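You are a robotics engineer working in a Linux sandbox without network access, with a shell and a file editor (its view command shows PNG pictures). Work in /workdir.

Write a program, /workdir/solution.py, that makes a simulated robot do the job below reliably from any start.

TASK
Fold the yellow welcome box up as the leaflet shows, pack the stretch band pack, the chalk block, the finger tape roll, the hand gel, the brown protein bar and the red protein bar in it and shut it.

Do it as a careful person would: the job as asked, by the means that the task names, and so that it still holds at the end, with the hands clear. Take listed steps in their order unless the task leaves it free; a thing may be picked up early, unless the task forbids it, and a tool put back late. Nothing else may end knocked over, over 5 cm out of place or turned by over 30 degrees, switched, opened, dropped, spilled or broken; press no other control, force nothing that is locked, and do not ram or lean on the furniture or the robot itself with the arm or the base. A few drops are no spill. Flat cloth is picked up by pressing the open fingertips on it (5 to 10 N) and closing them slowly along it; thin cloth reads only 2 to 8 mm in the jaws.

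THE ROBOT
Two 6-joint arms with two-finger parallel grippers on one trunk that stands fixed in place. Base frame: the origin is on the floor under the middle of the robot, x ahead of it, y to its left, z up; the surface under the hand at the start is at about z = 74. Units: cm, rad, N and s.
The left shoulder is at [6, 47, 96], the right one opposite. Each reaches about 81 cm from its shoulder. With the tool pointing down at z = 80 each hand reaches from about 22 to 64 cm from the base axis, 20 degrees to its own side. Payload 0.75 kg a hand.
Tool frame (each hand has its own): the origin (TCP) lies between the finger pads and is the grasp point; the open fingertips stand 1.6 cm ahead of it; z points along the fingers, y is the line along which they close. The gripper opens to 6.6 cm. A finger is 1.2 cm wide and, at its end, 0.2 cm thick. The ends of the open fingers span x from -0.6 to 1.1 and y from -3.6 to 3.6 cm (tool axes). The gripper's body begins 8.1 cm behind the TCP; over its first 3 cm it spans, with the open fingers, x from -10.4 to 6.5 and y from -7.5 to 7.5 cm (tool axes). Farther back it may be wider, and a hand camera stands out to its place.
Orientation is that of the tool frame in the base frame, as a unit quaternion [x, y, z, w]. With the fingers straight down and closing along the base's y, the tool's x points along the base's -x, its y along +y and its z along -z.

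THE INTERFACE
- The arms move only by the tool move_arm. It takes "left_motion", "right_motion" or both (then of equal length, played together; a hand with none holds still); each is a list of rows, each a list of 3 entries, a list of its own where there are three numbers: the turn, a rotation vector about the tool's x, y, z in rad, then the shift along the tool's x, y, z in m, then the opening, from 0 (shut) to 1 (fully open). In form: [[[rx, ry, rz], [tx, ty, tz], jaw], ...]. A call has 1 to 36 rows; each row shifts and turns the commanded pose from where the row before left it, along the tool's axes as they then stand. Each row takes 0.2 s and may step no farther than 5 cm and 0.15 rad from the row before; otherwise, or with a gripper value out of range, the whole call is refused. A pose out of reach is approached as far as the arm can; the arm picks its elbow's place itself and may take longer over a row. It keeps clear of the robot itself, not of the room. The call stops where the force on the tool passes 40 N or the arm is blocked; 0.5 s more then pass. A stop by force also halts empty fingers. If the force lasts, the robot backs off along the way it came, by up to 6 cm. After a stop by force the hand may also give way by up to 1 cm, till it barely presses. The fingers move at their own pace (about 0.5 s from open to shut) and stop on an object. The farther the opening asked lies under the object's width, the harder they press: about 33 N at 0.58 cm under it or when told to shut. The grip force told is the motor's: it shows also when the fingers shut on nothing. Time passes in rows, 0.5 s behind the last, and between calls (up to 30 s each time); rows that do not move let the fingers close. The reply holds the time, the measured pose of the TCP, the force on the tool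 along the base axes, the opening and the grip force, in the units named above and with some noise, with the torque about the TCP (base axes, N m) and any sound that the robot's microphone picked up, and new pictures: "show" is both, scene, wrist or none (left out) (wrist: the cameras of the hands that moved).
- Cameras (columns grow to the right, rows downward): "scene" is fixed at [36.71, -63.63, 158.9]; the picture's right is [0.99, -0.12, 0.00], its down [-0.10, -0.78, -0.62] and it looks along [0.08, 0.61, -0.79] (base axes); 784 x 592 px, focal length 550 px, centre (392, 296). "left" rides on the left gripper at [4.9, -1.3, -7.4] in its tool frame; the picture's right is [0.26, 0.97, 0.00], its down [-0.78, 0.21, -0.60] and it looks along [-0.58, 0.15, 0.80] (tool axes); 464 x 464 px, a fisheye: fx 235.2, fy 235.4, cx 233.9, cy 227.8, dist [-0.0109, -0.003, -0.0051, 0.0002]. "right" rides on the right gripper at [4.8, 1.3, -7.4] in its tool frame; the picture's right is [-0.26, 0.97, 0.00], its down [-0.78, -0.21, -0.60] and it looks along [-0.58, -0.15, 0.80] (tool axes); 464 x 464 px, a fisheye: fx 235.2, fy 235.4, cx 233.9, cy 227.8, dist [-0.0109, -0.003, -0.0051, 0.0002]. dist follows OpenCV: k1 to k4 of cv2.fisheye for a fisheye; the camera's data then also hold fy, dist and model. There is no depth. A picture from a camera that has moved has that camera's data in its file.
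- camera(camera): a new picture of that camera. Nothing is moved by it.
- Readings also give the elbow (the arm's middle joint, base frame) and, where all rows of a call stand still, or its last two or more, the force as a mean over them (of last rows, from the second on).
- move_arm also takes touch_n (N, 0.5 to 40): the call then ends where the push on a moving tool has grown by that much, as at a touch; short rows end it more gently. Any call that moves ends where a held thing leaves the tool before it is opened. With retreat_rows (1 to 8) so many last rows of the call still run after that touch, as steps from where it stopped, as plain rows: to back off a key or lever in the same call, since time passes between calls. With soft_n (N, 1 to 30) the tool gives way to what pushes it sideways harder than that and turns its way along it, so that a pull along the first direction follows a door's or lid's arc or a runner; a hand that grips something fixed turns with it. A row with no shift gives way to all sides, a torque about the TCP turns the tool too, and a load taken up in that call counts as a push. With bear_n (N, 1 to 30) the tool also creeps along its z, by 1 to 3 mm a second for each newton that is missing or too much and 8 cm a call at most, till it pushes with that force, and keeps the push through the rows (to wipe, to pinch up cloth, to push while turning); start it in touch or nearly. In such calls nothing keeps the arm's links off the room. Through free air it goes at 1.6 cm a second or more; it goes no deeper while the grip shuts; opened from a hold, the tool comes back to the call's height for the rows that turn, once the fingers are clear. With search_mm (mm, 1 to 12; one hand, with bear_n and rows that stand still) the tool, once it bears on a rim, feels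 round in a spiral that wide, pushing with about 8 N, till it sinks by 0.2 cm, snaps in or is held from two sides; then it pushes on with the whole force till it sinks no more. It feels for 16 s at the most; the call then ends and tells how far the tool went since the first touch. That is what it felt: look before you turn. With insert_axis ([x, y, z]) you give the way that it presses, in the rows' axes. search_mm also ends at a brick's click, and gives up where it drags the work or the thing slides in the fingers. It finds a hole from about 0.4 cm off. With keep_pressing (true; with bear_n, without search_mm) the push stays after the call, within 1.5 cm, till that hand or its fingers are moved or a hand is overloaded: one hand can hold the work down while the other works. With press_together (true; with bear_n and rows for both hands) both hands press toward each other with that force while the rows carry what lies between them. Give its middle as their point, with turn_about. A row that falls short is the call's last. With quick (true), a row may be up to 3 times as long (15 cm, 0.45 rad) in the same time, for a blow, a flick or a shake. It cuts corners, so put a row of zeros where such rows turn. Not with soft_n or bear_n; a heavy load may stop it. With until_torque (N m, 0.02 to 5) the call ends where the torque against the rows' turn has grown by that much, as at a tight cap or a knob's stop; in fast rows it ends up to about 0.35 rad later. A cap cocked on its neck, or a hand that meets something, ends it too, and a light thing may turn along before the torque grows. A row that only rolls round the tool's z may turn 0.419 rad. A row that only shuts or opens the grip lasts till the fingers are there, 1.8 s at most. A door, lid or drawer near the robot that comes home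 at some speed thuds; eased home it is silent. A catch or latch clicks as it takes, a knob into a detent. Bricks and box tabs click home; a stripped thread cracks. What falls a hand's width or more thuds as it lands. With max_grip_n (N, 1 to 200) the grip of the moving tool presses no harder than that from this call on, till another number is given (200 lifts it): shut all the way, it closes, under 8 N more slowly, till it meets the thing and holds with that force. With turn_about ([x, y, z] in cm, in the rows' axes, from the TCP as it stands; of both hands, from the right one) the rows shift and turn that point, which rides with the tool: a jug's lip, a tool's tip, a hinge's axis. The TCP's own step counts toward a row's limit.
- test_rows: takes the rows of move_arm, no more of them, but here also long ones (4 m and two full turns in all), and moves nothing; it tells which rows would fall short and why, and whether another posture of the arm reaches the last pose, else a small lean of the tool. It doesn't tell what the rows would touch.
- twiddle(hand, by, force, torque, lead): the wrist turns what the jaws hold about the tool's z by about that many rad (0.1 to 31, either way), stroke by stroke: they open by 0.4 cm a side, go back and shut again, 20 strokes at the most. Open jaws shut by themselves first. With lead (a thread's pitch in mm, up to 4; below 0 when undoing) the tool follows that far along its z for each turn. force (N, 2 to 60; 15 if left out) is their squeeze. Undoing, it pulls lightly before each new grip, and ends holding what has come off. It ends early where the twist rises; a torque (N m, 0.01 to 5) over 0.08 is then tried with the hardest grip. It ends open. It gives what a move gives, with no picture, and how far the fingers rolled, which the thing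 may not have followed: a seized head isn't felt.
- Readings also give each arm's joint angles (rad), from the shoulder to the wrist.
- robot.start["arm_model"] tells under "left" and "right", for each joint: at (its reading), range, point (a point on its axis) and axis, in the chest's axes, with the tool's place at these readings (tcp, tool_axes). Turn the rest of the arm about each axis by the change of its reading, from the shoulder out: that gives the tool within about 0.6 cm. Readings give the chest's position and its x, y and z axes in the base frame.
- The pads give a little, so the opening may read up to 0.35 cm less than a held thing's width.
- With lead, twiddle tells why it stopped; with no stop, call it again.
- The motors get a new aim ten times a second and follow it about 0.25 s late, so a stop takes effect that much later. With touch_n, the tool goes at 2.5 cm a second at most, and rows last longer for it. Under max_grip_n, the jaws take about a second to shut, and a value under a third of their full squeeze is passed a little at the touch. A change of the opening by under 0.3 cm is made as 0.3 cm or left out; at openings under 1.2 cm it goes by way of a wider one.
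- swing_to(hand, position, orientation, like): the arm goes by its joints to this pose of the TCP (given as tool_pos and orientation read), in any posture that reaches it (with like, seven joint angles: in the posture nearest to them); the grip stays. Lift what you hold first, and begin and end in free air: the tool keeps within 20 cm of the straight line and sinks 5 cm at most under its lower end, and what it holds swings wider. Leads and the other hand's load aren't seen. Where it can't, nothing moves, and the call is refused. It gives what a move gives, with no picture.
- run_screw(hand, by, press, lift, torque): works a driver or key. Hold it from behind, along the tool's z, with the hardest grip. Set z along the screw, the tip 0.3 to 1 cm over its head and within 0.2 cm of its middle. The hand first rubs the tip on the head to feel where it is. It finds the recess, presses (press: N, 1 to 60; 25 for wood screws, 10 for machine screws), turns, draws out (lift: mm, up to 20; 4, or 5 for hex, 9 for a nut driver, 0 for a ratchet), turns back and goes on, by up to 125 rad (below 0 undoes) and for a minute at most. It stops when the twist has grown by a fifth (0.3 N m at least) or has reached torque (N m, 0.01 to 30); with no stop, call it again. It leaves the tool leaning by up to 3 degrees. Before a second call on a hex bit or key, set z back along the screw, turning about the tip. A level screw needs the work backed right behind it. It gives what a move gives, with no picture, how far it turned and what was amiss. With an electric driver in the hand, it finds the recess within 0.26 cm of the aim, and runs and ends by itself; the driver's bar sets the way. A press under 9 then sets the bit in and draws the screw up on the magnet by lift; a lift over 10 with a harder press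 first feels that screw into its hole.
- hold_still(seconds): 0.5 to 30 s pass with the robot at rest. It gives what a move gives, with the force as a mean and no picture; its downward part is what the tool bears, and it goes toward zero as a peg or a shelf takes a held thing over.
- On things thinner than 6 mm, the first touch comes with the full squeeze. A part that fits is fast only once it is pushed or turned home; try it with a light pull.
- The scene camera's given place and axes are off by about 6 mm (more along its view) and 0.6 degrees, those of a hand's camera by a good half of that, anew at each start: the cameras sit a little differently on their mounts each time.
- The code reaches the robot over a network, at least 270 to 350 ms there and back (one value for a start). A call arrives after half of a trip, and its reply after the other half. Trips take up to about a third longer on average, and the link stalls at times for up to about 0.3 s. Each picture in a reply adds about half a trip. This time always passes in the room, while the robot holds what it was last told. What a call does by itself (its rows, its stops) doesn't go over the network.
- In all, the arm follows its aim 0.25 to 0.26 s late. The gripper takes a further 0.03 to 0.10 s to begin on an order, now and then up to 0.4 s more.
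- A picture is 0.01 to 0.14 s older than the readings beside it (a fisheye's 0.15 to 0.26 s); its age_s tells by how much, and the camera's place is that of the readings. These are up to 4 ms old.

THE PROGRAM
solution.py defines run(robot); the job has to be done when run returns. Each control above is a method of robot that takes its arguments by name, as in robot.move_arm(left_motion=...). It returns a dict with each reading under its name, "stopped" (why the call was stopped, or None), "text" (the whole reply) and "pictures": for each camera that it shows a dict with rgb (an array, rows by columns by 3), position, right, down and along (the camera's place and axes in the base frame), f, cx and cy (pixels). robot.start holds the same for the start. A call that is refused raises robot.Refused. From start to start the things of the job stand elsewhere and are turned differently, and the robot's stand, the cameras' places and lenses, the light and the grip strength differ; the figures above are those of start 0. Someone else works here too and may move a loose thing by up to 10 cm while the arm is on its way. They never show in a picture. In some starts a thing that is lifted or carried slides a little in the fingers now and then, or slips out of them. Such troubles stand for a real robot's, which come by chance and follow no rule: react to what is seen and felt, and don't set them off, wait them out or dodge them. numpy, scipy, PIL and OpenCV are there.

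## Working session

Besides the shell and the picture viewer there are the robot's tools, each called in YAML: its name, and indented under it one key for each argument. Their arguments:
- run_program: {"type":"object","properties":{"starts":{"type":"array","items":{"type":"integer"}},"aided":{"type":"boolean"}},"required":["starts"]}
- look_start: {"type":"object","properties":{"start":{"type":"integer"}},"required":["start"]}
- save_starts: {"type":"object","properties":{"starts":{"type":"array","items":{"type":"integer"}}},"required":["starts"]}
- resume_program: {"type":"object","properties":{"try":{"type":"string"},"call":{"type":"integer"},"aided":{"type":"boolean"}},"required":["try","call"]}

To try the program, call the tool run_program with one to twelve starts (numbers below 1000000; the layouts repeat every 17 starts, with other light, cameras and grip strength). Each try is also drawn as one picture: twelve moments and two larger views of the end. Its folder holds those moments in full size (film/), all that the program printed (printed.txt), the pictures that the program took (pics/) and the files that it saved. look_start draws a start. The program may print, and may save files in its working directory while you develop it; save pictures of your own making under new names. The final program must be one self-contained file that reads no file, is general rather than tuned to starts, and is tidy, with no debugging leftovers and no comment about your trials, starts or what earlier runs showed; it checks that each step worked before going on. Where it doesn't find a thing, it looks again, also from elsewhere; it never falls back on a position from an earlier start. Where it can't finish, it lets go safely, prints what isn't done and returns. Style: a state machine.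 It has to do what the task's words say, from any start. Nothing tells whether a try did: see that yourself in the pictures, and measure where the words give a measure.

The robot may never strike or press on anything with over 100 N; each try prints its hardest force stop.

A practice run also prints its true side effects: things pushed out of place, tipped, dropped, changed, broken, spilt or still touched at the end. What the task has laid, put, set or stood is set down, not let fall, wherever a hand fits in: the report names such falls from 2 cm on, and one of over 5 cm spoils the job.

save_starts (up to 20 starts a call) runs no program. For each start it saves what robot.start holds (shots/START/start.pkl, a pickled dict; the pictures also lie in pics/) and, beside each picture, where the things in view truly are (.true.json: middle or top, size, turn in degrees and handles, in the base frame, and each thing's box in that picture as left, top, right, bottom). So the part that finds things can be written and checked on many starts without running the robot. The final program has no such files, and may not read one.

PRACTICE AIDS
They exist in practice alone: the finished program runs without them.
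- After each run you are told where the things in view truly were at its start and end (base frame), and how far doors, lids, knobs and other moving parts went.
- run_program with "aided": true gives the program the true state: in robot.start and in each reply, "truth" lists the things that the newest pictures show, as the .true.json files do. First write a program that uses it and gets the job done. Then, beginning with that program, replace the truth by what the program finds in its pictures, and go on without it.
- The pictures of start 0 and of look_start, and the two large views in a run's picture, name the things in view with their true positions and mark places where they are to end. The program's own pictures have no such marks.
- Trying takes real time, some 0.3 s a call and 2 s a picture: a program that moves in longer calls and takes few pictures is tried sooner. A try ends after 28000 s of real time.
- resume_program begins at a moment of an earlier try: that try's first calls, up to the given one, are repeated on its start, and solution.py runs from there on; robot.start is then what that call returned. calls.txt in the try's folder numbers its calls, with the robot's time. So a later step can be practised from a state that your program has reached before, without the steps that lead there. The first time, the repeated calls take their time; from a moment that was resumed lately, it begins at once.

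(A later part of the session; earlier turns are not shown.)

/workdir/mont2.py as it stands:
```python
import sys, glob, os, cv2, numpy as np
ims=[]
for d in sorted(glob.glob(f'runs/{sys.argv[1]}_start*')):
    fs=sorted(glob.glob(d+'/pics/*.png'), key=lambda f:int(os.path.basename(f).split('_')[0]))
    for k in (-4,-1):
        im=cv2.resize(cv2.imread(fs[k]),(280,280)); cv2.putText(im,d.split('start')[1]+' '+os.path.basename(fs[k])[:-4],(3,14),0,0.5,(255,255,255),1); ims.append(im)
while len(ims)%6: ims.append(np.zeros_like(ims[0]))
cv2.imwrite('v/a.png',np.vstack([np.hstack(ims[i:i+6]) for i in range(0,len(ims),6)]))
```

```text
truly, at the start (base frame, cm): yellow welcome box middle [43.3, -2.3, 74.1], turned -161.0 degrees; stretch band pack middle [45.7, 35.3, 75.0], turned -3.0 degrees; yellow welcome box inside top [43.4, -2.5, 74.3], turned -161.0 degrees; chalk block middle [46.3, 26.9, 75.1], turned -69.0 degrees; finger tape roll middle [57.0, 33.7, 75.2], turned -85.0 degrees; hand gel middle [55.7, 24.5, 75.0], turned -15.0 degrees; brown protein bar middle [32.2, 24.2, 74.9], turned -3.0 degrees; red protein bar middle [33.2, 32.2, 74.9], turned 8.0 degrees; yellow welcome box right front ear middle [27.0, 3.9, 74.1], turned to -0.0 degrees (shut 90.0, open 0.0); yellow welcome box right side middle [30.7, -6.7, 74.1], turned to 0.0 degrees (shut 90.0, open 0.0); yellow welcome box front wall middle [39.6, 8.5, 74.1], turned to -0.0 degrees (shut 90.0, open 0.0); yellow welcome box wall top middle [38.6, 11.4, 74.1], turned to -0.0 degrees (shut 90.0, open 0.0); yellow welcome box right back ear middle [34.4, -17.3, 74.1], turned to 0.0 degrees (shut 90.0, open 0.0); yellow welcome box inner wall middle [37.6, 14.3, 74.1], turned to -0.0 degrees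 (shut 90.0, open 0.0); dumbbell bar middle [36.5, 52.0, 76.1], turned 89.0 degrees; star collar middle [45.5, 46.0, 74.9], turned -56.0 degrees
truly, at the end (base frame, cm): yellow welcome box inside top [41.6, 4.3, 74.3], turned -180.0 degrees; yellow welcome box wall top middle [41.6, 12.8, 79.7], turned to 85.4 degrees (shut 90.0, open 0.0); star collar middle [45.5, 46.0, 74.9], turned -56.0 degrees; yellow welcome box front wall middle [41.6, 13.2, 76.9], turned to 89.5 degrees (shut 90.0, open 0.0); yellow welcome box inner wall middle [41.6, 12.4, 77.0], turned to 93.8 degrees (shut 90.0, open 0.0); dumbbell bar middle [36.5, 52.0, 76.1], turned 89.0 degrees; yellow welcome box lid flap middle [41.6, 12.0, 76.7], turned to 85.7 degrees (shut 90.0, open 0.0); small yellow plate middle [56.5, 40.5, 78.6], turned 0.0 degrees; medium green plate middle [56.5, 44.9, 79.6], turned 0.0 degrees; large red plate middle [56.5, 49.3, 80.3], turned 0.0 degrees; yellow welcome box right side middle [31.0, 4.5, 76.9], turned to 89.8 degrees (shut 90.0, open 0.0); yellow welcome box right lid wing middle [31.5, 4.0, 77.2], turned to 91.3 degrees (shut 90.0, open 0.0); yellow welcome box lid middle [41.6, 3.8, 79.3], turned to 94.2 degrees (shut 90.0, open 0.0); star collar middle [45.5, 57.0, 74.9], turned -90.0 degrees; yellow welcome box back wall middle [41.6, -4.3, 76.9], turned to 88.1 degrees (shut 90.0, open 0.0); large red plate middle [56.5, 53.7, 80.3], turned 0.0 degrees
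truly, parts that move: yellow welcome box right front ear turns from 90 (shut) to 0 (open) degrees: -0 at the start, -53.1 to 150.4 on the way, 89.6 at the end; yellow welcome box right side turns from 90 (shut) to 0 (open) degrees: 0 at the start, 0 to 153.2 on the way, 89.8 at the end; yellow welcome box front wall turns from 90 (shut) to 0 (open) degrees: -0 at the start, -0.1 to 90.5 on the way, 89.5 at the end; yellow welcome box wall top turns from 90 (shut) to 0 (open) degrees: -0 at the start, -0 to 98.1 on the way, 85.4 at the end; yellow welcome box right back ear turns from 90 (shut) to 0 (open) degrees: 0 at the start, -53 to 148.3 on the way, 89.5 at the end; yellow welcome box inner wall turns from 90 (shut) to 0 (open) degrees: -0 at the start, -0.1 to 109.1 on the way, 93.8 at the end; yellow welcome box right lid wing turns from 90 (shut) to 0 (open) degrees: 0 at the start, 0 to 155.3 on the way, 91.3 at the end; yellow welcome box lid turns from 90 (shut) to 0 (open) degrees: 0 at the start, -1 to 94.2 on the way, 94.2 at the end
The box is folded, packed and shut.

start 246: the program ran to its end; ended at 1043 s after 434 calls; force stops 0; side effects: none; picture: runs/145_start246/film.png
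truly, at the start (base frame, cm): yellow welcome box middle [43.6, -0.5, 74.1], turned 166.0 degrees; stretch band pack middle [48.9, 32.4, 75.0], turned -4.0 degrees; yellow welcome box inside top [43.5, -0.6, 74.3], turned 166.0 degrees; chalk block middle [46.0, 25.7, 75.1], turned -91.0 degrees; finger tape roll middle [63.7, 31.4, 75.2], turned -91.0 degrees; hand gel middle [55.2, 24.8, 75.0], turned -8.0 degrees; brown protein bar middle [32.6, 24.9, 74.9], turned 7.0 degrees; red protein bar middle [35.8, 32.0, 74.9], turned -12.0 degrees; dumbbell bar middle [36.5, 52.0, 76.1], turned 89.0 degrees; star collar middle [45.5, 46.0, 74.9], turned -56.0 degrees; yellow welcome box right side middle [30.6, 2.8, 74.1], turned to 0.0 degrees (shut 90.0, open 0.0); yellow welcome box right back ear middle [27.9, -8.2, 74.1], turned to 0.0 degrees (shut 90.0, open 0.0); yellow welcome box back wall middle [40.8, -11.6, 74.1], turned to -0.0 degrees (shut 90.0, open 0.0); medium green plate middle [56.5, 44.9, 79.6], turned 0.0 degrees; small yellow plate middle [56.5, 40.5, 78.6], turned 0.0 degrees; large red plate middle [56.5, 49.3, 80.3], turned 0.0 degrees
truly, at the end (base frame, cm): yellow welcome box inside top [40.8, 4.1, 74.3], turned 180.0 degrees; yellow welcome box wall top middle [40.8, 12.6, 79.7], turned to 84.2 degrees (shut 90.0, open 0.0); star collar middle [45.5, 46.0, 74.9], turned -56.0 degrees; dumbbell bar middle [36.5, 52.0, 76.1], turned 89.0 degrees; yellow welcome box front wall middle [40.8, 12.9, 76.9], turned to 89.5 degrees (shut 90.0, open 0.0); yellow welcome box inner wall middle [40.8, 12.2, 77.0], turned to 95.1 degrees (shut 90.0, open 0.0); yellow welcome box lid flap middle [40.8, 11.8, 77.4], turned to 87.7 degrees (shut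 90.0, open 0.0); small yellow plate middle [56.5, 40.5, 78.6], turned 0.0 degrees; medium green plate middle [56.5, 44.9, 79.6], turned 0.0 degrees; large red plate middle [56.5, 49.3, 80.3], turned 0.0 degrees; yellow welcome box right lid wing middle [30.7, 3.9, 77.5], turned to 93.9 degrees (shut 90.0, open 0.0); yellow welcome box right side middle [30.2, 4.3, 76.9], turned to 90.0 degrees (shut 90.0, open 0.0); yellow welcome box back wall middle [40.8, -4.5, 76.9], turned to 87.7 degrees (shut 90.0, open 0.0); yellow welcome box lid middle [40.8, 3.5, 79.7], turned to 92.1 degrees (shut 90.0, open 0.0); star collar middle [45.5, 57.0, 74.9], turned -90.0 degrees; large red plate middle [56.5, 53.7, 80.3], turned 0.0 degrees
truly, parts that move: yellow welcome box right side turns from 90 (shut) to 0 (open) degrees: 0 at the start, 0 to 151.4 on the way, 90 at the end; yellow welcome box right back ear turns from 90 (shut) to 0 (open) degrees: 0 at the start, -46.3 to 149.1 on the way, 89.5 at the end; yellow welcome box back wall turns from 90 (shut) to 0 (open) degrees: -0 at the start, -0.6 to 90.4 on the way, 87.7 at the end; yellow welcome box lid flap turns from 90 (shut) to 0 (open) degrees: 0 at the start, 0 to 118.8 on the way, 87.7 at the end; yellow welcome box lid turns from 90 (shut) to 0 (open) degrees: 0 at the start, -0.1 to 92.1 on the way, 92.1 at the end; yellow welcome box right lid wing turns from 90 (shut) to 0 (open) degrees: 0 at the start, 0 to 159.2 on the way, 93.9 at the end; yellow welcome box left lid wing turns from 90 (shut) to 0 (open) degrees: 0 at the start, 0 to 160.4 on the way, 94.5 at the end; yellow welcome box front wall turns from 90 (shut) to 0 (open) degrees: -0 at the start, -0.1 to 90 on the way, 89.5 at the end
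The box is folded, packed and shut.

start 247: the program ran to its end; ended at 1107 s after 475 calls; force stops 0; side effects: none; picture: runs/145_start247/film.png
truly, at the start (base frame, cm): yellow welcome box middle [44.1, -3.3, 74.1], turned 172.0 degrees; stretch band pack middle [48.9, 32.7, 75.0], turned 0.0 degrees; yellow welcome box inside top [44.0, -3.5, 74.3], turned 172.0 degrees; chalk block middle [47.9, 25.7, 75.1], turned -93.0 degrees; finger tape roll middle [61.7, 34.5, 75.2], turned -74.0 degrees; hand gel middle [61.6, 24.9, 75.0], turned -11.0 degrees; brown protein bar middle [36.1, 23.7, 74.9], turned 6.0 degrees; red protein bar middle [36.7, 33.8, 74.9], turned 6.0 degrees; star collar middle [45.5, 46.0, 74.9], turned -56.0 degrees; dumbbell bar middle [36.5, 52.0, 76.1], turned 89.0 degrees; small yellow plate middle [56.5, 40.5, 78.6], turned 0.0 degrees; medium green plate middle [56.5, 44.9, 79.6], turned 0.0 degrees; yellow welcome box right side middle [30.8, -1.5, 74.1], turned to 0.0 degrees (shut 90.0, open 0.0); large red plate middle [56.5, 49.3, 80.3], turned 0.0 degrees; yellow welcome box right back ear middle [29.3, -12.7, 74.1], turned to 0.0 degrees (shut 90.0, open 0.0); yellow welcome box right front ear middle [32.3, 9.6, 74.1], turned to -0.0 degrees (shut 90.0, open 0.0)
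truly, at the end (base frame, cm): yellow welcome box inside top [41.3, 3.7, 74.3], turned 178.0 degrees; yellow welcome box wall top middle [41.6, 12.2, 79.7], turned to 85.8 degrees (shut 90.0, open 0.0); star collar middle [45.5, 46.0, 74.9], turned -56.0 degrees; yellow welcome box front wall middle [41.6, 12.5, 76.9], turned to 89.5 degrees (shut 90.0, open 0.0); dumbbell bar middle [36.5, 52.0, 76.1], turned 89.0 degrees; yellow welcome box inner wall middle [41.6, 11.8, 77.0], turned to 93.9 degrees (shut 90.0, open 0.0); yellow welcome box lid flap middle [41.6, 11.4, 77.1], turned to 86.3 degrees (shut 90.0, open 0.0); large red plate middle [56.5, 49.3, 80.3], turned 0.0 degrees; yellow welcome box right side middle [30.7, 4.2, 76.9], turned to 89.9 degrees (shut 90.0, open 0.0); yellow welcome box right lid wing middle [31.2, 3.8, 77.4], turned to 91.1 degrees (shut 90.0, open 0.0); yellow welcome box lid middle [41.3, 3.1, 79.5], turned to 93.0 degrees (shut 90.0, open 0.0); yellow welcome box back wall middle [41.0, -4.9, 76.9], turned to 87.8 degrees (shut 90.0, open 0.0); large red plate middle [56.5, 53.7, 80.3], turned 0.0 degrees; yellow welcome box left side middle [51.9, 3.5, 76.9], turned to 91.1 degrees (shut 90.0, open 0.0); medium green plate middle [56.5, 58.1, 79.6], turned 0.0 degrees; white pulley wheel middle [40.2, -69.0, 74.9], turned 180.0 degrees
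truly, parts that move: yellow welcome box right side turns from 90 (shut) to 0 (open) degrees: 0 at the start, 0 to 153.2 on the way, 89.9 at the end; yellow welcome box right back ear turns from 90 (shut) to 0 (open) degrees: 0 at the start, -53.2 to 148.1 on the way, 89.5 at the end; yellow welcome box right front ear turns from 90 (shut) to 0 (open) degrees: -0 at the start, -53.2 to 150.4 on the way, 89.6 at the end; yellow welcome box lid flap turns from 90 (shut) to 0 (open) degrees: 0 at the start, 0 to 116.9 on the way, 86.3 at the end; yellow welcome box right lid wing turns from 90 (shut) to 0 (open) degrees: 0 at the start, 0 to 154.9 on the way, 91.1 at the end; yellow welcome box lid turns from 90 (shut) to 0 (open) degrees: 0 at the start, -0.2 to 93 on the way, 93 at the end; yellow welcome box back wall turns from 90 (shut) to 0 (open) degrees: -0 at the start, -0.3 to 90.5 on the way, 87.8 at the end; yellow welcome box left lid wing turns from 90 (shut) to 0 (open) degrees: 0 at the start, 0 to 160.2 on the way, 94.4 at the end
pack: an arm was stopped: stopped in row 7 (left hand): the held thing left the tool; the commanded pose is now the measured one
The box is folded, packed and shut.

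start 248: the program ran to its end; ended at 1133 s after 470 calls; force stops 0; side effects: none; picture: runs/145_start248/film.png
truly, at the start (base frame, cm): yellow welcome box middle [41.7, 0.0, 74.1], turned -157.0 degrees; stretch band pack middle [48.4, 33.2, 75.0], turned 3.0 degrees; yellow welcome box inside top [41.8, -0.1, 74.3], turned -157.0 degrees; chalk block middle [45.5, 26.0, 75.1], turned -97.0 degrees; finger tape roll middle [59.5, 31.9, 75.2], turned -92.0 degrees; hand gel middle [55.0, 24.2, 75.0], turned 7.0 degrees; brown protein bar middle [32.7, 26.4, 74.9], turned -17.0 degrees; red protein bar middle [34.9, 34.2, 74.9], turned -5.0 degrees; star collar middle [45.5, 46.0, 74.9], turned -56.0 degrees; dumbbell bar middle [36.5, 52.0, 76.1], turned 89.0 degrees; medium green plate middle [56.5, 44.9, 79.6], turned 0.0 degrees; yellow welcome box right side middle [29.3, -5.1, 74.1], turned to 0.0 degrees (shut 90.0, open 0.0); small yellow plate middle [56.5, 40.5, 78.6], turned 0.0 degrees; yellow welcome box right front ear middle [25.0, 5.3, 74.1], turned to -0.0 degrees (shut 90.0, open 0.0); large red plate middle [56.5, 49.3, 80.3], turned 0.0 degrees; large red plate middle [56.5, 53.7, 80.3], turned 0.0 degrees
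truly, at the end (base frame, cm): yellow welcome box middle [40.5, 4.6, 74.1], turned -180.0 degrees; yellow welcome box inside top [40.5, 4.4, 74.3], turned -180.0 degrees; yellow welcome box wall top middle [40.4, 12.9, 79.7], turned to 85.9 degrees (shut 90.0, open 0.0); yellow welcome box right front ear middle [32.7, 12.9, 76.9], turned to 89.6 degrees (shut 90.0, open 0.0); yellow welcome box front wall middle [40.4, 13.3, 76.9], turned to 89.5 degrees (shut 90.0, open 0.0); dumbbell bar middle [36.5, 52.0, 76.1], turned 89.0 degrees; star collar middle [45.5, 46.0, 74.9], turned -56.0 degrees; yellow welcome box inner wall middle [40.4, 12.6, 77.0], turned to 94.0 degrees (shut 90.0, open 0.0); yellow welcome box lid flap middle [40.4, 12.1, 77.4], turned to 87.0 degrees (shut 90.0, open 0.0); small yellow plate middle [56.5, 40.5, 78.6], turned 0.0 degrees; medium green plate middle [56.5, 44.9, 79.6], turned 0.0 degrees; yellow welcome box right lid wing middle [30.4, 4.2, 77.5], turned to 92.7 degrees (shut 90.0, open 0.0); yellow welcome box right side middle [29.8, 4.5, 76.9], turned to 89.8 degrees (shut 90.0, open 0.0); large red plate middle [56.5, 49.3, 80.3], turned 0.0 degrees; yellow welcome box lid middle [40.5, 3.9, 79.7], turned to 92.1 degrees (shut 90.0, open 0.0); yellow welcome box back wall middle [40.5, -4.2, 76.9], turned to 87.7 degrees (shut 90.0, open 0.0)
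truly, parts that move: yellow welcome box right side turns from 90 (shut) to 0 (open) degrees: 0 at the start, 0 to 153.8 on the way, 89.8 at the end; yellow welcome box right front ear turns from 90 (shut) to 0 (open) degrees: -0 at the start, -55 to 149.9 on the way, 89.6 at the end; yellow welcome box right lid wing turns from 90 (shut) to 0 (open) degrees: 0 at the start, 0 to 157.2 on the way, 92.7 at the end; yellow welcome box right back ear turns from 90 (shut) to 0 (open) degrees: 0 at the start, -55 to 148.5 on the way, 89.5 at the end; yellow welcome box lid turns from 90 (shut) to 0 (open) degrees: 0 at the start, 0 to 92.1 on the way, 92.1 at the end; yellow welcome box back wall turns from 90 (shut) to 0 (open) degrees: -0 at the start, -0.1 to 90.4 on the way, 87.7 at the end; yellow welcome box front wall turns from 90 (shut) to 0 (open) degrees: -0 at the start, -0.1 to 90 on the way, 89.5 at the end; yellow welcome box left side turns from 90 (shut) to 0 (open) degrees: 0 at the start, 0 to 148.3 on the way, 89.6 at the end
pack: the finger tape roll has moved
The box is folded, packed and shut.

start 249: the program ran to its end; ended at 1113 s after 445 calls; force stops 0; side effects: none; picture: runs/145_start249/film.png
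truly, at the start (base frame, cm): yellow welcome box middle [41.0, -3.5, 74.1], turned 167.0 degrees; stretch band pack middle [49.1, 32.9, 75.0], turned 14.0 degrees; yellow welcome box inside top [41.0, -3.7, 74.3], turned 167.0 degrees; chalk block middle [47.5, 22.2, 75.1], turned -65.0 degrees; finger tape roll middle [59.7, 35.1, 75.2], turned -83.0 degrees; hand gel middle [57.9, 25.6, 75.0], turned 10.0 degrees; brown protein bar middle [33.8, 22.7, 74.9], turned 10.0 degrees; red protein bar middle [34.6, 33.3, 74.9], turned 13.0 degrees; small yellow plate middle [56.5, 40.5, 78.6], turned 0.0 degrees; star collar middle [45.5, 46.0, 74.9], turned -56.0 degrees; medium green plate middle [56.5, 44.9, 79.6], turned 0.0 degrees; large red plate middle [56.5, 49.3, 80.3], turned 0.0 degrees; dumbbell bar middle [36.5, 52.0, 76.1], turned 89.0 degrees; large red plate middle [56.5, 53.7, 80.3], turned 0.0 degrees; yellow welcome box right side middle [28.0, -0.4, 74.1], turned to 0.0 degrees (shut 90.0, open 0.0); star collar middle [45.5, 57.0, 74.9], turned -90.0 degrees
truly, at the end (base frame, cm): yellow welcome box inside top [40.3, 3.9, 74.3], turned -180.0 degrees; yellow welcome box wall top middle [40.3, 12.4, 79.7], turned to 85.1 degrees (shut 90.0, open 0.0); yellow welcome box front wall middle [40.3, 12.7, 76.9], turned to 89.5 degrees (shut 90.0, open 0.0); star collar middle [45.5, 46.0, 74.9], turned -56.0 degrees; dumbbell bar middle [36.5, 52.0, 76.1], turned 89.0 degrees; yellow welcome box inner wall middle [40.3, 12.0, 77.0], turned to 94.1 degrees (shut 90.0, open 0.0); yellow welcome box lid flap middle [40.3, 11.5, 76.8], turned to 85.7 degrees (shut 90.0, open 0.0); small yellow plate middle [56.5, 40.5, 78.6], turned 0.0 degrees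; medium green plate middle [56.5, 44.9, 79.6], turned 0.0 degrees; large red plate middle [56.5, 49.3, 80.3], turned 0.0 degrees; yellow welcome box right side middle [29.7, 4.0, 76.9], turned to 89.9 degrees (shut 90.0, open 0.0); yellow welcome box lid middle [40.3, 3.3, 79.4], turned to 94.2 degrees (shut 90.0, open 0.0); yellow welcome box right lid wing middle [30.2, 3.5, 77.2], turned to 91.3 degrees (shut 90.0, open 0.0); yellow welcome box back wall middle [40.4, -4.7, 76.9], turned to 87.8 degrees (shut 90.0, open 0.0); star collar middle [45.5, 57.0, 74.9], turned -90.0 degrees; large red plate middle [56.5, 53.7, 80.3], turned 0.0 degrees
truly, parts that move: yellow welcome box right side turns from 90 (shut) to 0 (open) degrees: 0 at the start, 0 to 155 on the way, 89.9 at the end; yellow welcome box lid flap turns from 90 (shut) to 0 (open) degrees: 0 at the start, 0 to 118.8 on the way, 85.7 at the end; yellow welcome box lid turns from 90 (shut) to 0 (open) degrees: 0 at the start, -0.9 to 94.2 on the way, 94.2 at the end; yellow welcome box right lid wing turns from 90 (shut) to 0 (open) degrees: 0 at the start, 0 to 154.9 on the way, 91.3 at the end; yellow welcome box left lid wing turns from 90 (shut) to 0 (open) degrees: 0 at the start, 0 to 160 on the way, 94.2 at the end; yellow welcome box front wall turns from 90 (shut) to 0 (open) degrees: -0 at the start, -0.1 to 90.5 on the way, 89.5 at the end; yellow welcome box wall top turns from 90 (shut) to 0 (open) degrees: -0 at the start, -0 to 98 on the way, 85.1 at the end; yellow welcome box back wall turns from 90 (shut) to 0 (open) degrees: -0 at the start, -0.2 to 90.5 on the way, 87.8 at the end
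The box is folded, packed and shut.

start 250: the program ran to its end; ended at 1082 s after 446 calls; force stops 0; side effects: none; picture: runs/145_start250/film.png
truly, at the start (base frame, cm): yellow welcome box middle [39.9, -2.0, 74.1], turned -169.0 degrees; stretch band pack middle [46.4, 34.9, 75.0], turned 7.0 degrees; yellow welcome box inside top [39.9, -2.2, 74.3], turned -169.0 degrees; chalk block middle [46.8, 24.5, 75.1], turned -88.0 degrees; finger tape roll middle [58.7, 34.5, 75.2], turned -88.0 degrees; hand gel middle [55.7, 25.5, 75.0], turned -17.0 degrees; brown protein bar middle [34.8, 27.7, 74.9], turned 4.0 degrees; red protein bar middle [33.5, 34.1, 74.9], turned 2.0 degrees; yellow welcome box right front ear middle [24.6, 6.5, 74.1], turned to -0.0 degrees (shut 90.0, open 0.0); yellow welcome box right side middle [26.7, -4.5, 74.1], turned to 0.0 degrees (shut 90.0, open 0.0); dumbbell bar middle [36.5, 52.0, 76.1], turned 89.0 degrees; yellow welcome box front wall middle [37.7, 9.2, 74.1], turned to -0.0 degrees (shut 90.0, open 0.0); yellow welcome box wall top middle [37.2, 12.2, 74.1], turned to -0.0 degrees (shut 90.0, open 0.0); star collar middle [45.5, 46.0, 74.9], turned -56.0 degrees; yellow welcome box inner wall middle [36.6, 15.2, 74.1], turned to -0.0 degrees (shut 90.0, open 0.0); yellow welcome box right back ear middle [28.8, -15.6, 74.1], turned to 0.0 degrees (shut 90.0, open 0.0)
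truly, at the end (base frame, cm): yellow welcome box inside top [41.4, 4.3, 74.3], turned -180.0 degrees; yellow welcome box wall top middle [41.3, 12.8, 79.7], turned to 85.2 degrees (shut 90.0, open 0.0); star collar middle [45.5, 46.0, 74.9], turned -56.0 degrees; yellow welcome box front wall middle [41.3, 13.1, 76.9], turned to 89.5 degrees (shut 90.0, open 0.0); dumbbell bar middle [36.5, 52.0, 76.1], turned 89.0 degrees; yellow welcome box inner wall middle [41.3, 12.4, 77.0], turned to 94.1 degrees (shut 90.0, open 0.0); yellow welcome box lid flap middle [41.3, 12.0, 77.1], turned to 86.8 degrees (shut 90.0, open 0.0); small yellow plate middle [56.5, 40.5, 78.6], turned 0.0 degrees; medium green plate middle [56.5, 44.9, 79.6], turned 0.0 degrees; large red plate middle [56.5, 49.3, 80.3], turned 0.0 degrees; yellow welcome box right side middle [30.7, 4.4, 76.9], turned to 89.9 degrees (shut 90.0, open 0.0); yellow welcome box right lid wing middle [31.3, 4.0, 77.4], turned to 94.0 degrees (shut 90.0, open 0.0); yellow welcome box lid middle [41.4, 3.7, 79.6], turned to 92.9 degrees (shut 90.0, open 0.0); yellow welcome box back wall middle [41.4, -4.3, 76.9], turned to 87.8 degrees (shut 90.0, open 0.0); star collar middle [45.5, 57.0, 74.9], turned -90.0 degrees; large red plate middle [56.5, 53.7, 80.3], turned 0.0 degrees
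truly, parts that move: yellow welcome box right front ear turns from 90 (shut) to 0 (open) degrees: -0 at the start, -54.5 to 149.9 on the way, 89.6 at the end; yellow welcome box right side turns from 90 (shut) to 0 (open) degrees: 0 at the start, 0 to 153.6 on the way, 89.9 at the end; yellow welcome box front wall turns from 90 (shut) to 0 (open) degrees: -0 at the start, -0.1 to 90.5 on the way, 89.5 at the end; yellow welcome box wall top turns from 90 (shut) to 0 (open) degrees: -0 at the start, -0 to 98.1 on the way, 85.2 at the end; yellow welcome box inner wall turns from 90 (shut) to 0 (open) degrees: -0 at the start, -0 to 109.6 on the way, 94.1 at the end; yellow welcome box right back ear turns from 90 (shut) to 0 (open) degrees: 0 at the start, -54.5 to 149.2 on the way, 89.5 at the end; yellow welcome box right lid wing turns from 90 (shut) to 0 (open) degrees: 0 at the start, 0 to 159.3 on the way, 94 at the end; yellow welcome box lid flap turns from 90 (shut) to 0 (open) degrees: 0 at the start, 0 to 120.6 on the way, 86.8 at the end
The box is folded, packed and shut.

start 251: the program ran to its end; ended at 1298 s after 582 calls; force stops 0; side effects: none; picture: runs/145_start251/film.png
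truly, at the start (base frame, cm): yellow welcome box middle [40.7, -0.6, 74.1], turned -170.0 degrees; stretch band pack middle [47.5, 32.7, 75.0], turned -12.0 degrees; yellow welcome box inside top [40.7, -0.8, 74.3], turned -170.0 degrees; chalk block middle [47.0, 25.0, 75.1], turned -93.0 degrees; finger tape roll middle [56.8, 32.7, 75.2], turned -96.0 degrees; hand gel middle [59.8, 21.4, 75.0], turned -12.0 degrees; brown protein bar middle [33.4, 25.0, 74.9], turned 11.0 degrees; red protein bar middle [33.7, 34.6, 74.9], turned 9.0 degrees; yellow welcome box right side middle [27.4, -2.9, 74.1], turned to 0.0 degrees (shut 90.0, open 0.0); yellow welcome box right front ear middle [25.5, 8.2, 74.1], turned to -0.0 degrees (shut 90.0, open 0.0); yellow welcome box right back ear middle [29.4, -14.0, 74.1], turned to 0.0 degrees (shut 90.0, open 0.0); yellow welcome box front wall middle [38.7, 10.7, 74.1], turned to -0.0 degrees (shut 90.0, open 0.0); star collar middle [45.5, 46.0, 74.9], turned -56.0 degrees; dumbbell bar middle [36.5, 52.0, 76.1], turned 89.0 degrees; yellow welcome box wall top middle [38.2, 13.7, 74.1], turned to -0.0 degrees (shut 90.0, open 0.0); medium green plate middle [56.5, 44.9, 79.6], turned 0.0 degrees
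truly, at the end (base frame, cm): yellow welcome box middle [41.8, -1.5, 74.1], turned 180.0 degrees; stretch band pack middle [41.5, -3.9, 75.3], turned -90.0 degrees; yellow welcome box inside top [41.8, -1.7, 74.3], turned 180.0 degrees; chalk block middle [35.4, -2.5, 75.4], turned 0.0 degrees; finger tape roll middle [47.6, -2.5, 75.5], turned -113.0 degrees; hand gel middle [41.5, -4.3, 77.4], turned -90.0 degrees; brown protein bar middle [35.9, -2.8, 77.5], turned -90.0 degrees; red protein bar middle [33.7, 34.6, 74.9], turned 9.0 degrees; yellow welcome box lid flap middle [41.7, -26.3, 90.2], turned to 67.3 degrees (shut 90.0, open 0.0); yellow welcome box right lid wing middle [31.6, -19.6, 84.6], turned to 93.5 degrees (shut 90.0, open 0.0); yellow welcome box lid middle [41.7, -20.7, 82.8], turned to 2.1 degrees (shut 90.0, open 0.0); yellow welcome box left lid wing middle [51.7, -19.7, 84.6], turned to 96.8 degrees (shut 90.0, open 0.0); star collar middle [45.5, 46.0, 74.9], turned -56.0 degrees; dumbbell bar middle [36.5, 52.0, 76.1], turned 89.0 degrees; yellow welcome box right back ear middle [34.0, -9.8, 76.9], turned to 88.8 degrees (shut 90.0, open 0.0); yellow welcome box back wall middle [41.7, -12.3, 75.8], turned to 37.8 degrees (shut 90.0, open 0.0)
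truly, parts that move: yellow welcome box right side turns from 90 (shut) to 0 (open) degrees: 0 at the start, 0 to 151.3 on the way, 89.9 at the end; yellow welcome box right front ear turns from 90 (shut) to 0 (open) degrees: -0 at the start, -46.1 to 149.8 on the way, 89.6 at the end; yellow welcome box right back ear turns from 90 (shut) to 0 (open) degrees: 0 at the start, -46.1 to 149.2 on the way, 88.8 at the end; yellow welcome box front wall turns from 90 (shut) to 0 (open) degrees: -0 at the start, -0.1 to 90 on the way, 89.5 at the end; yellow welcome box wall top turns from 90 (shut) to 0 (open) degrees: -0 at the start, -0 to 97.2 on the way, 84 at the end; yellow welcome box right lid wing turns from 90 (shut) to 0 (open) degrees: 0 at the start, 0 to 156.9 on the way, 93.5 at the end; yellow welcome box lid flap turns from 90 (shut) to 0 (open) degrees: 0 at the start, 0 to 119.6 on the way, 67.3 at the end; yellow welcome box lid turns from 90 (shut) to 0 (open) degrees: 0 at the start, -1 to 15.4 on the way, 2.1 at the end
pack: an arm was stopped: stopped in row 9 (left hand): the held thing left the tool; the commanded pose is now the measured one
pack: an arm was stopped: stopped in row 5 (left hand): the held thing left the tool; the commanded pose is now the measured one
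pack: the red protein bar is not to be seen
pack: the red protein bar is not to be seen
pack: the red protein bar is not to be seen
pack: the red protein bar is not to be seen
pack: the red protein bar is not to be seen
Not done: the red protein bar is not packed; the lid is not shut

start 252: the program ran to its end; ended at 1109 s after 453 calls; force stops 0; side effects: none; picture: runs/145_start252/film.png
truly, at the start (base frame, cm): yellow welcome box middle [44.4, -2.9, 74.1], turned -168.0 degrees; stretch band pack middle [45.8, 32.7, 75.0], turned -11.0 degrees; yellow welcome box inside top [44.4, -3.0, 74.3], turned -168.0 degrees; chalk block middle [45.2, 23.0, 75.1], turned -72.0 degrees; finger tape roll middle [58.2, 30.2, 75.2], turned -73.0 degrees; hand gel middle [61.4, 20.6, 75.0], turned -16.0 degrees; brown protein bar middle [33.4, 24.6, 74.9], turned 20.0 degrees; red protein bar middle [33.3, 34.0, 74.9], turned 11.0 degrees; yellow welcome box right front ear middle [28.9, 5.4, 74.1], turned to -0.0 degrees (shut 90.0, open 0.0); yellow welcome box right side middle [31.2, -5.7, 74.1], turned to 0.0 degrees (shut 90.0, open 0.0); dumbbell bar middle [36.5, 52.0, 76.1], turned 89.0 degrees; star collar middle [45.5, 46.0, 74.9], turned -56.0 degrees; yellow welcome box front wall middle [42.0, 8.3, 74.1], turned to -0.0 degrees (shut 90.0, open 0.0); medium green plate middle [56.5, 44.9, 79.6], turned 0.0 degrees; large red plate middle [56.5, 49.3, 80.3], turned 0.0 degrees; yellow welcome box wall top middle [41.3, 11.3, 74.1], turned to -0.0 degrees (shut 90.0, open 0.0)
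truly, at the end (base frame, cm): yellow welcome box inside top [40.6, 4.3, 74.3], turned -180.0 degrees; yellow welcome box wall top middle [40.6, 12.8, 79.7], turned to 84.3 degrees (shut 90.0, open 0.0); yellow welcome box front wall middle [40.6, 13.1, 76.9], turned to 89.5 degrees (shut 90.0, open 0.0); yellow welcome box inner wall middle [40.6, 12.4, 77.0], turned to 94.9 degrees (shut 90.0, open 0.0); yellow welcome box lid flap middle [40.6, 12.0, 76.7], turned to 85.6 degrees (shut 90.0, open 0.0); small yellow plate middle [56.5, 40.5, 78.6], turned 0.0 degrees; medium green plate middle [56.5, 44.9, 79.6], turned 0.0 degrees; large red plate middle [56.5, 49.3, 80.3], turned 0.0 degrees; yellow welcome box right side middle [30.0, 4.4, 76.9], turned to 89.8 degrees (shut 90.0, open 0.0); yellow welcome box right lid wing middle [30.5, 3.9, 77.2], turned to 91.9 degrees (shut 90.0, open 0.0); yellow welcome box lid middle [40.6, 3.7, 79.3], turned to 94.3 degrees (shut 90.0, open 0.0); yellow welcome box back wall middle [40.7, -4.3, 76.9], turned to 87.8 degrees (shut 90.0, open 0.0); large red plate middle [56.5, 53.7, 80.3], turned 0.0 degrees; yellow welcome box left side middle [51.3, 4.5, 76.9], turned to 89.7 degrees (shut 90.0, open 0.0); medium green plate middle [56.5, 58.1, 79.6], turned 0.0 degrees; white pulley wheel middle [40.2, -69.0, 74.9], turned 180.0 degrees
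truly, parts that move: yellow welcome box right front ear turns from 90 (shut) to 0 (open) degrees: -0 at the start, -46 to 150.1 on the way, 89.6 at the end; yellow welcome box right side turns from 90 (shut) to 0 (open) degrees: 0 at the start, 0 to 151.3 on the way, 89.8 at the end; yellow welcome box front wall turns from 90 (shut) to 0 (open) degrees: -0 at the start, -0.1 to 90 on the way, 89.5 at the end; yellow welcome box wall top turns from 90 (shut) to 0 (open) degrees: -0 at the start, -0 to 97.4 on the way, 84.3 at the end; yellow welcome box right lid wing turns from 90 (shut) to 0 (open) degrees: 0 at the start, 0 to 156.1 on the way, 91.9 at the end; yellow welcome box right back ear turns from 90 (shut) to 0 (open) degrees: 0 at the start, -45.9 to 148.3 on the way, 89.5 at the end; yellow welcome box lid turns from 90 (shut) to 0 (open) degrees: 0 at the start, -0.8 to 94.3 on the way, 94.3 at the end; yellow welcome box back wall turns from 90 (shut) to 0 (open) degrees: -0 at the start, -0.1 to 90.4 on the way, 87.8 at the end
The box is folded, packed and shut.

start 278: the program ran to its end; ended at 1828 s after 780 calls; force stops 0; side effects: none; picture: runs/145_start278/film.png
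truly, at the start (base frame, cm): yellow welcome box middle [27.8, -27.5, 74.1], turned 130.0 degrees; stretch band pack middle [58.0, 0.4, 75.0], turned -52.0 degrees; yellow welcome box inside top [27.7, -27.6, 74.3], turned 130.0 degrees; chalk block middle [53.7, -7.7, 75.1], turned -145.0 degrees; finger tape roll middle [64.0, -9.6, 75.2], turned -128.0 degrees; hand gel middle [52.1, -18.4, 75.0], turned -43.0 degrees; brown protein bar middle [38.8, -1.3, 74.9], turned -34.0 degrees; red protein bar middle [45.5, 1.5, 74.9], turned -38.0 degrees; yellow welcome box left front ear middle [45.0, -30.5, 74.1], turned to -0.0 degrees (shut 90.0, open 0.0); yellow welcome box right front ear middle [27.8, -10.0, 74.1], turned to -0.0 degrees (shut 90.0, open 0.0); box leaflet middle [59.5, -46.1, 87.3], turned -146.0 degrees; yellow welcome box left side middle [36.4, -37.7, 74.1], turned to 0.0 degrees (shut 90.0, open 0.0); yellow welcome box front wall middle [36.5, -20.1, 74.1], turned to -0.0 degrees (shut 90.0, open 0.0); yellow welcome box wall top middle [38.9, -18.1, 74.1], turned to -0.0 degrees (shut 90.0, open 0.0); yellow welcome box inner wall middle [41.2, -16.2, 74.1], turned to -0.0 degrees (shut 90.0, open 0.0); yellow welcome box left back ear middle [27.8, -45.0, 74.1], turned to 0.0 degrees (shut 90.0, open 0.0)
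truly, at the end (base frame, cm): yellow welcome box middle [37.9, -1.5, 74.1], turned 175.0 degrees; yellow welcome box inside top [37.9, -1.7, 74.3], turned 175.0 degrees; yellow welcome box wall top middle [38.6, 6.8, 79.7], turned to 85.6 degrees (shut 90.0, open 0.0); yellow welcome box front wall middle [38.6, 7.2, 76.9], turned to 89.5 degrees (shut 90.0, open 0.0); yellow welcome box inner wall middle [38.5, 6.4, 77.0], turned to 93.6 degrees (shut 90.0, open 0.0); yellow welcome box lid flap middle [38.5, 6.0, 77.4], turned to 87.6 degrees (shut 90.0, open 0.0); box leaflet middle [59.6, -46.4, 87.3], turned -145.0 degrees; yellow welcome box lid middle [37.8, -2.2, 79.7], turned to 92.1 degrees (shut 90.0, open 0.0); yellow welcome box right lid wing middle [27.8, -1.0, 77.5], turned to 92.6 degrees (shut 90.0, open 0.0); yellow welcome box right side middle [27.3, -0.6, 76.9], turned to 90.0 degrees (shut 90.0, open 0.0); yellow welcome box back wall middle [37.2, -10.2, 76.9], turned to 87.7 degrees (shut 90.0, open 0.0); yellow welcome box right back ear middle [29.5, -9.2, 76.9], turned to 89.5 degrees (shut 90.0, open 0.0); dumbbell bar middle [62.6, 18.0, 76.1], turned 44.0 degrees; yellow welcome box left lid wing middle [47.9, -2.7, 77.5], turned to 92.9 degrees (shut 90.0, open 0.0); yellow welcome box left side middle [48.5, -2.4, 76.9], turned to 90.1 degrees (shut 90.0, open 0.0); star collar middle [64.7, 7.4, 74.9], turned -101.0 degrees
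truly, parts that move: yellow welcome box left front ear turns from 90 (shut) to 0 (open) degrees: -0 at the start, -45.8 to 149.8 on the way, 89.6 at the end; yellow welcome box right front ear turns from 90 (shut) to 0 (open) degrees: -0 at the start, -51.4 to 151.1 on the way, 89.6 at the end; yellow welcome box left side turns from 90 (shut) to 0 (open) degrees: 0 at the start, 0 to 151.4 on the way, 90.1 at the end; yellow welcome box front wall turns from 90 (shut) to 0 (open) degrees: -0 at the start, -0 to 90.4 on the way, 89.5 at the end; yellow welcome box wall top turns from 90 (shut) to 0 (open) degrees: -0 at the start, -0.3 to 97.5 on the way, 85.6 at the end; yellow welcome box inner wall turns from 90 (shut) to 0 (open) degrees: -0 at the start, -0 to 109.3 on the way, 93.6 at the end; yellow welcome box left back ear turns from 90 (shut) to 0 (open) degrees: 0 at the start, -45.7 to 149.9 on the way, 89.5 at the end; yellow welcome box back wall turns from 90 (shut) to 0 (open) degrees: -0 at the start, -0.3 to 90.4 on the way, 87.7 at the end
pack: the chalk block does not lie at its place in the box
pack: a place is out of reach
pack: a place is out of reach
The box is folded, packed and shut.
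```

```bash
cd /workdir && cmp solution.py solution_145.py && echo same && python3 mont2.py 145 && ls runs/145_start251 runs/145_start251/pics | head -150 && cat runs/145_start251/printed.txt && grep -n "LOOKOUTS" -A3 dev/packer.py
```

```text
same
runs/145_start251:
calls.txt
film
film.png
pics
printed.txt
solution.py

runs/145_start251/pics:
000_left.json
000_left.png
000_right.json
000_right.png
000_scene.json
000_scene.png
001_scene.json
001_scene.png
011_left.json
011_left.png
013_left.json
013_left.png
017_left.json
017_left.png
020_left.json
020_left.png
024_right.json
024_right.png
027_right.json
027_right.png
030_right.json
030_right.png
033_right.json
033_right.png
039_right.json
039_right.png
046_right.json
046_right.png
050_right.json
050_right.png
058_right.json
058_right.png
065_right.json
065_right.png
083_right.json
083_right.png
091_left.json
091_left.png
107_left.json
107_left.png
112_right.json
112_right.png
119_right.json
119_right.png
125_right.json
125_right.png
134_right.json
134_right.png
141_right.json
141_right.png
150_right.json
150_right.png
156_left.json
156_left.png
165_left.json
165_left.png
171_left.json
171_left.png
180_left.json
180_left.png
187_left.json
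187_left.png
200_left.json
200_left.png
206_left.json
206_left.png
222_left.json
222_left.png
224_left.json
224_left.png
230_left.json
230_left.png
240_left.json
240_left.png
245_right.json
245_right.png
259_right.json
259_right.png
266_right.json
266_right.png
280_right.json
280_right.png
284_left.json
284_left.png
293_left.json
293_left.png
299_right.json
299_right.png
315_right.json
315_right.png
317_left.json
317_left.png
328_left.json
328_left.png
333_right.json
333_right.png
347_left.json
347_left.png
349_left.json
349_left.png
351_left.json
351_left.png
353_left.json
353_left.png
358_left.json
358_left.png
363_left.json
363_left.png
370_left.json
370_left.png
372_left.json
372_left.png
374_left.json
374_left.png
376_left.json
376_left.png
389_left.json
389_left.png
391_left.json
391_left.png
393_left.json
393_left.png
395_left.json
395_left.png
397_left.json
397_left.png
399_left.json
399_left.png
401_left.json
401_left.png
412_left.json
412_left.png
414_left.json
414_left.png
416_left.json
416_left.png
418_left.json
418_left.png
420_left.json
420_left.png
422_left.json
pack: an arm was stopped: stopped in row 9 (left hand): the held thing left the tool; the commanded pose is now the measured one
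pack: an arm was stopped: stopped in row 5 (left hand): the held thing left the tool; the commanded pose is now the measured one
pack: the red protein bar is not to be seen
pack: the red protein bar is not to be seen
pack: the red protein bar is not to be seen
pack: the red protein bar is not to be seen
pack: the red protein bar is not to be seen
Not done: the red protein bar is not packed; the lid is not shut
3:LOOKOUTS = ((-6, 25), (9, 25), (0, 2), (-10, 12), (15, 12), (0, 33), (19, 24), (16, 0), (-14, 0))
4-
5-
6-class Packer(Folder):
--
25:        yield from LOOKOUTS
26-        for strip, part in product(self.bench.strips, (0.6, 1.1)):
27-            yield tuple(self.box.own(strip.first)[:2] * part)
28-
```

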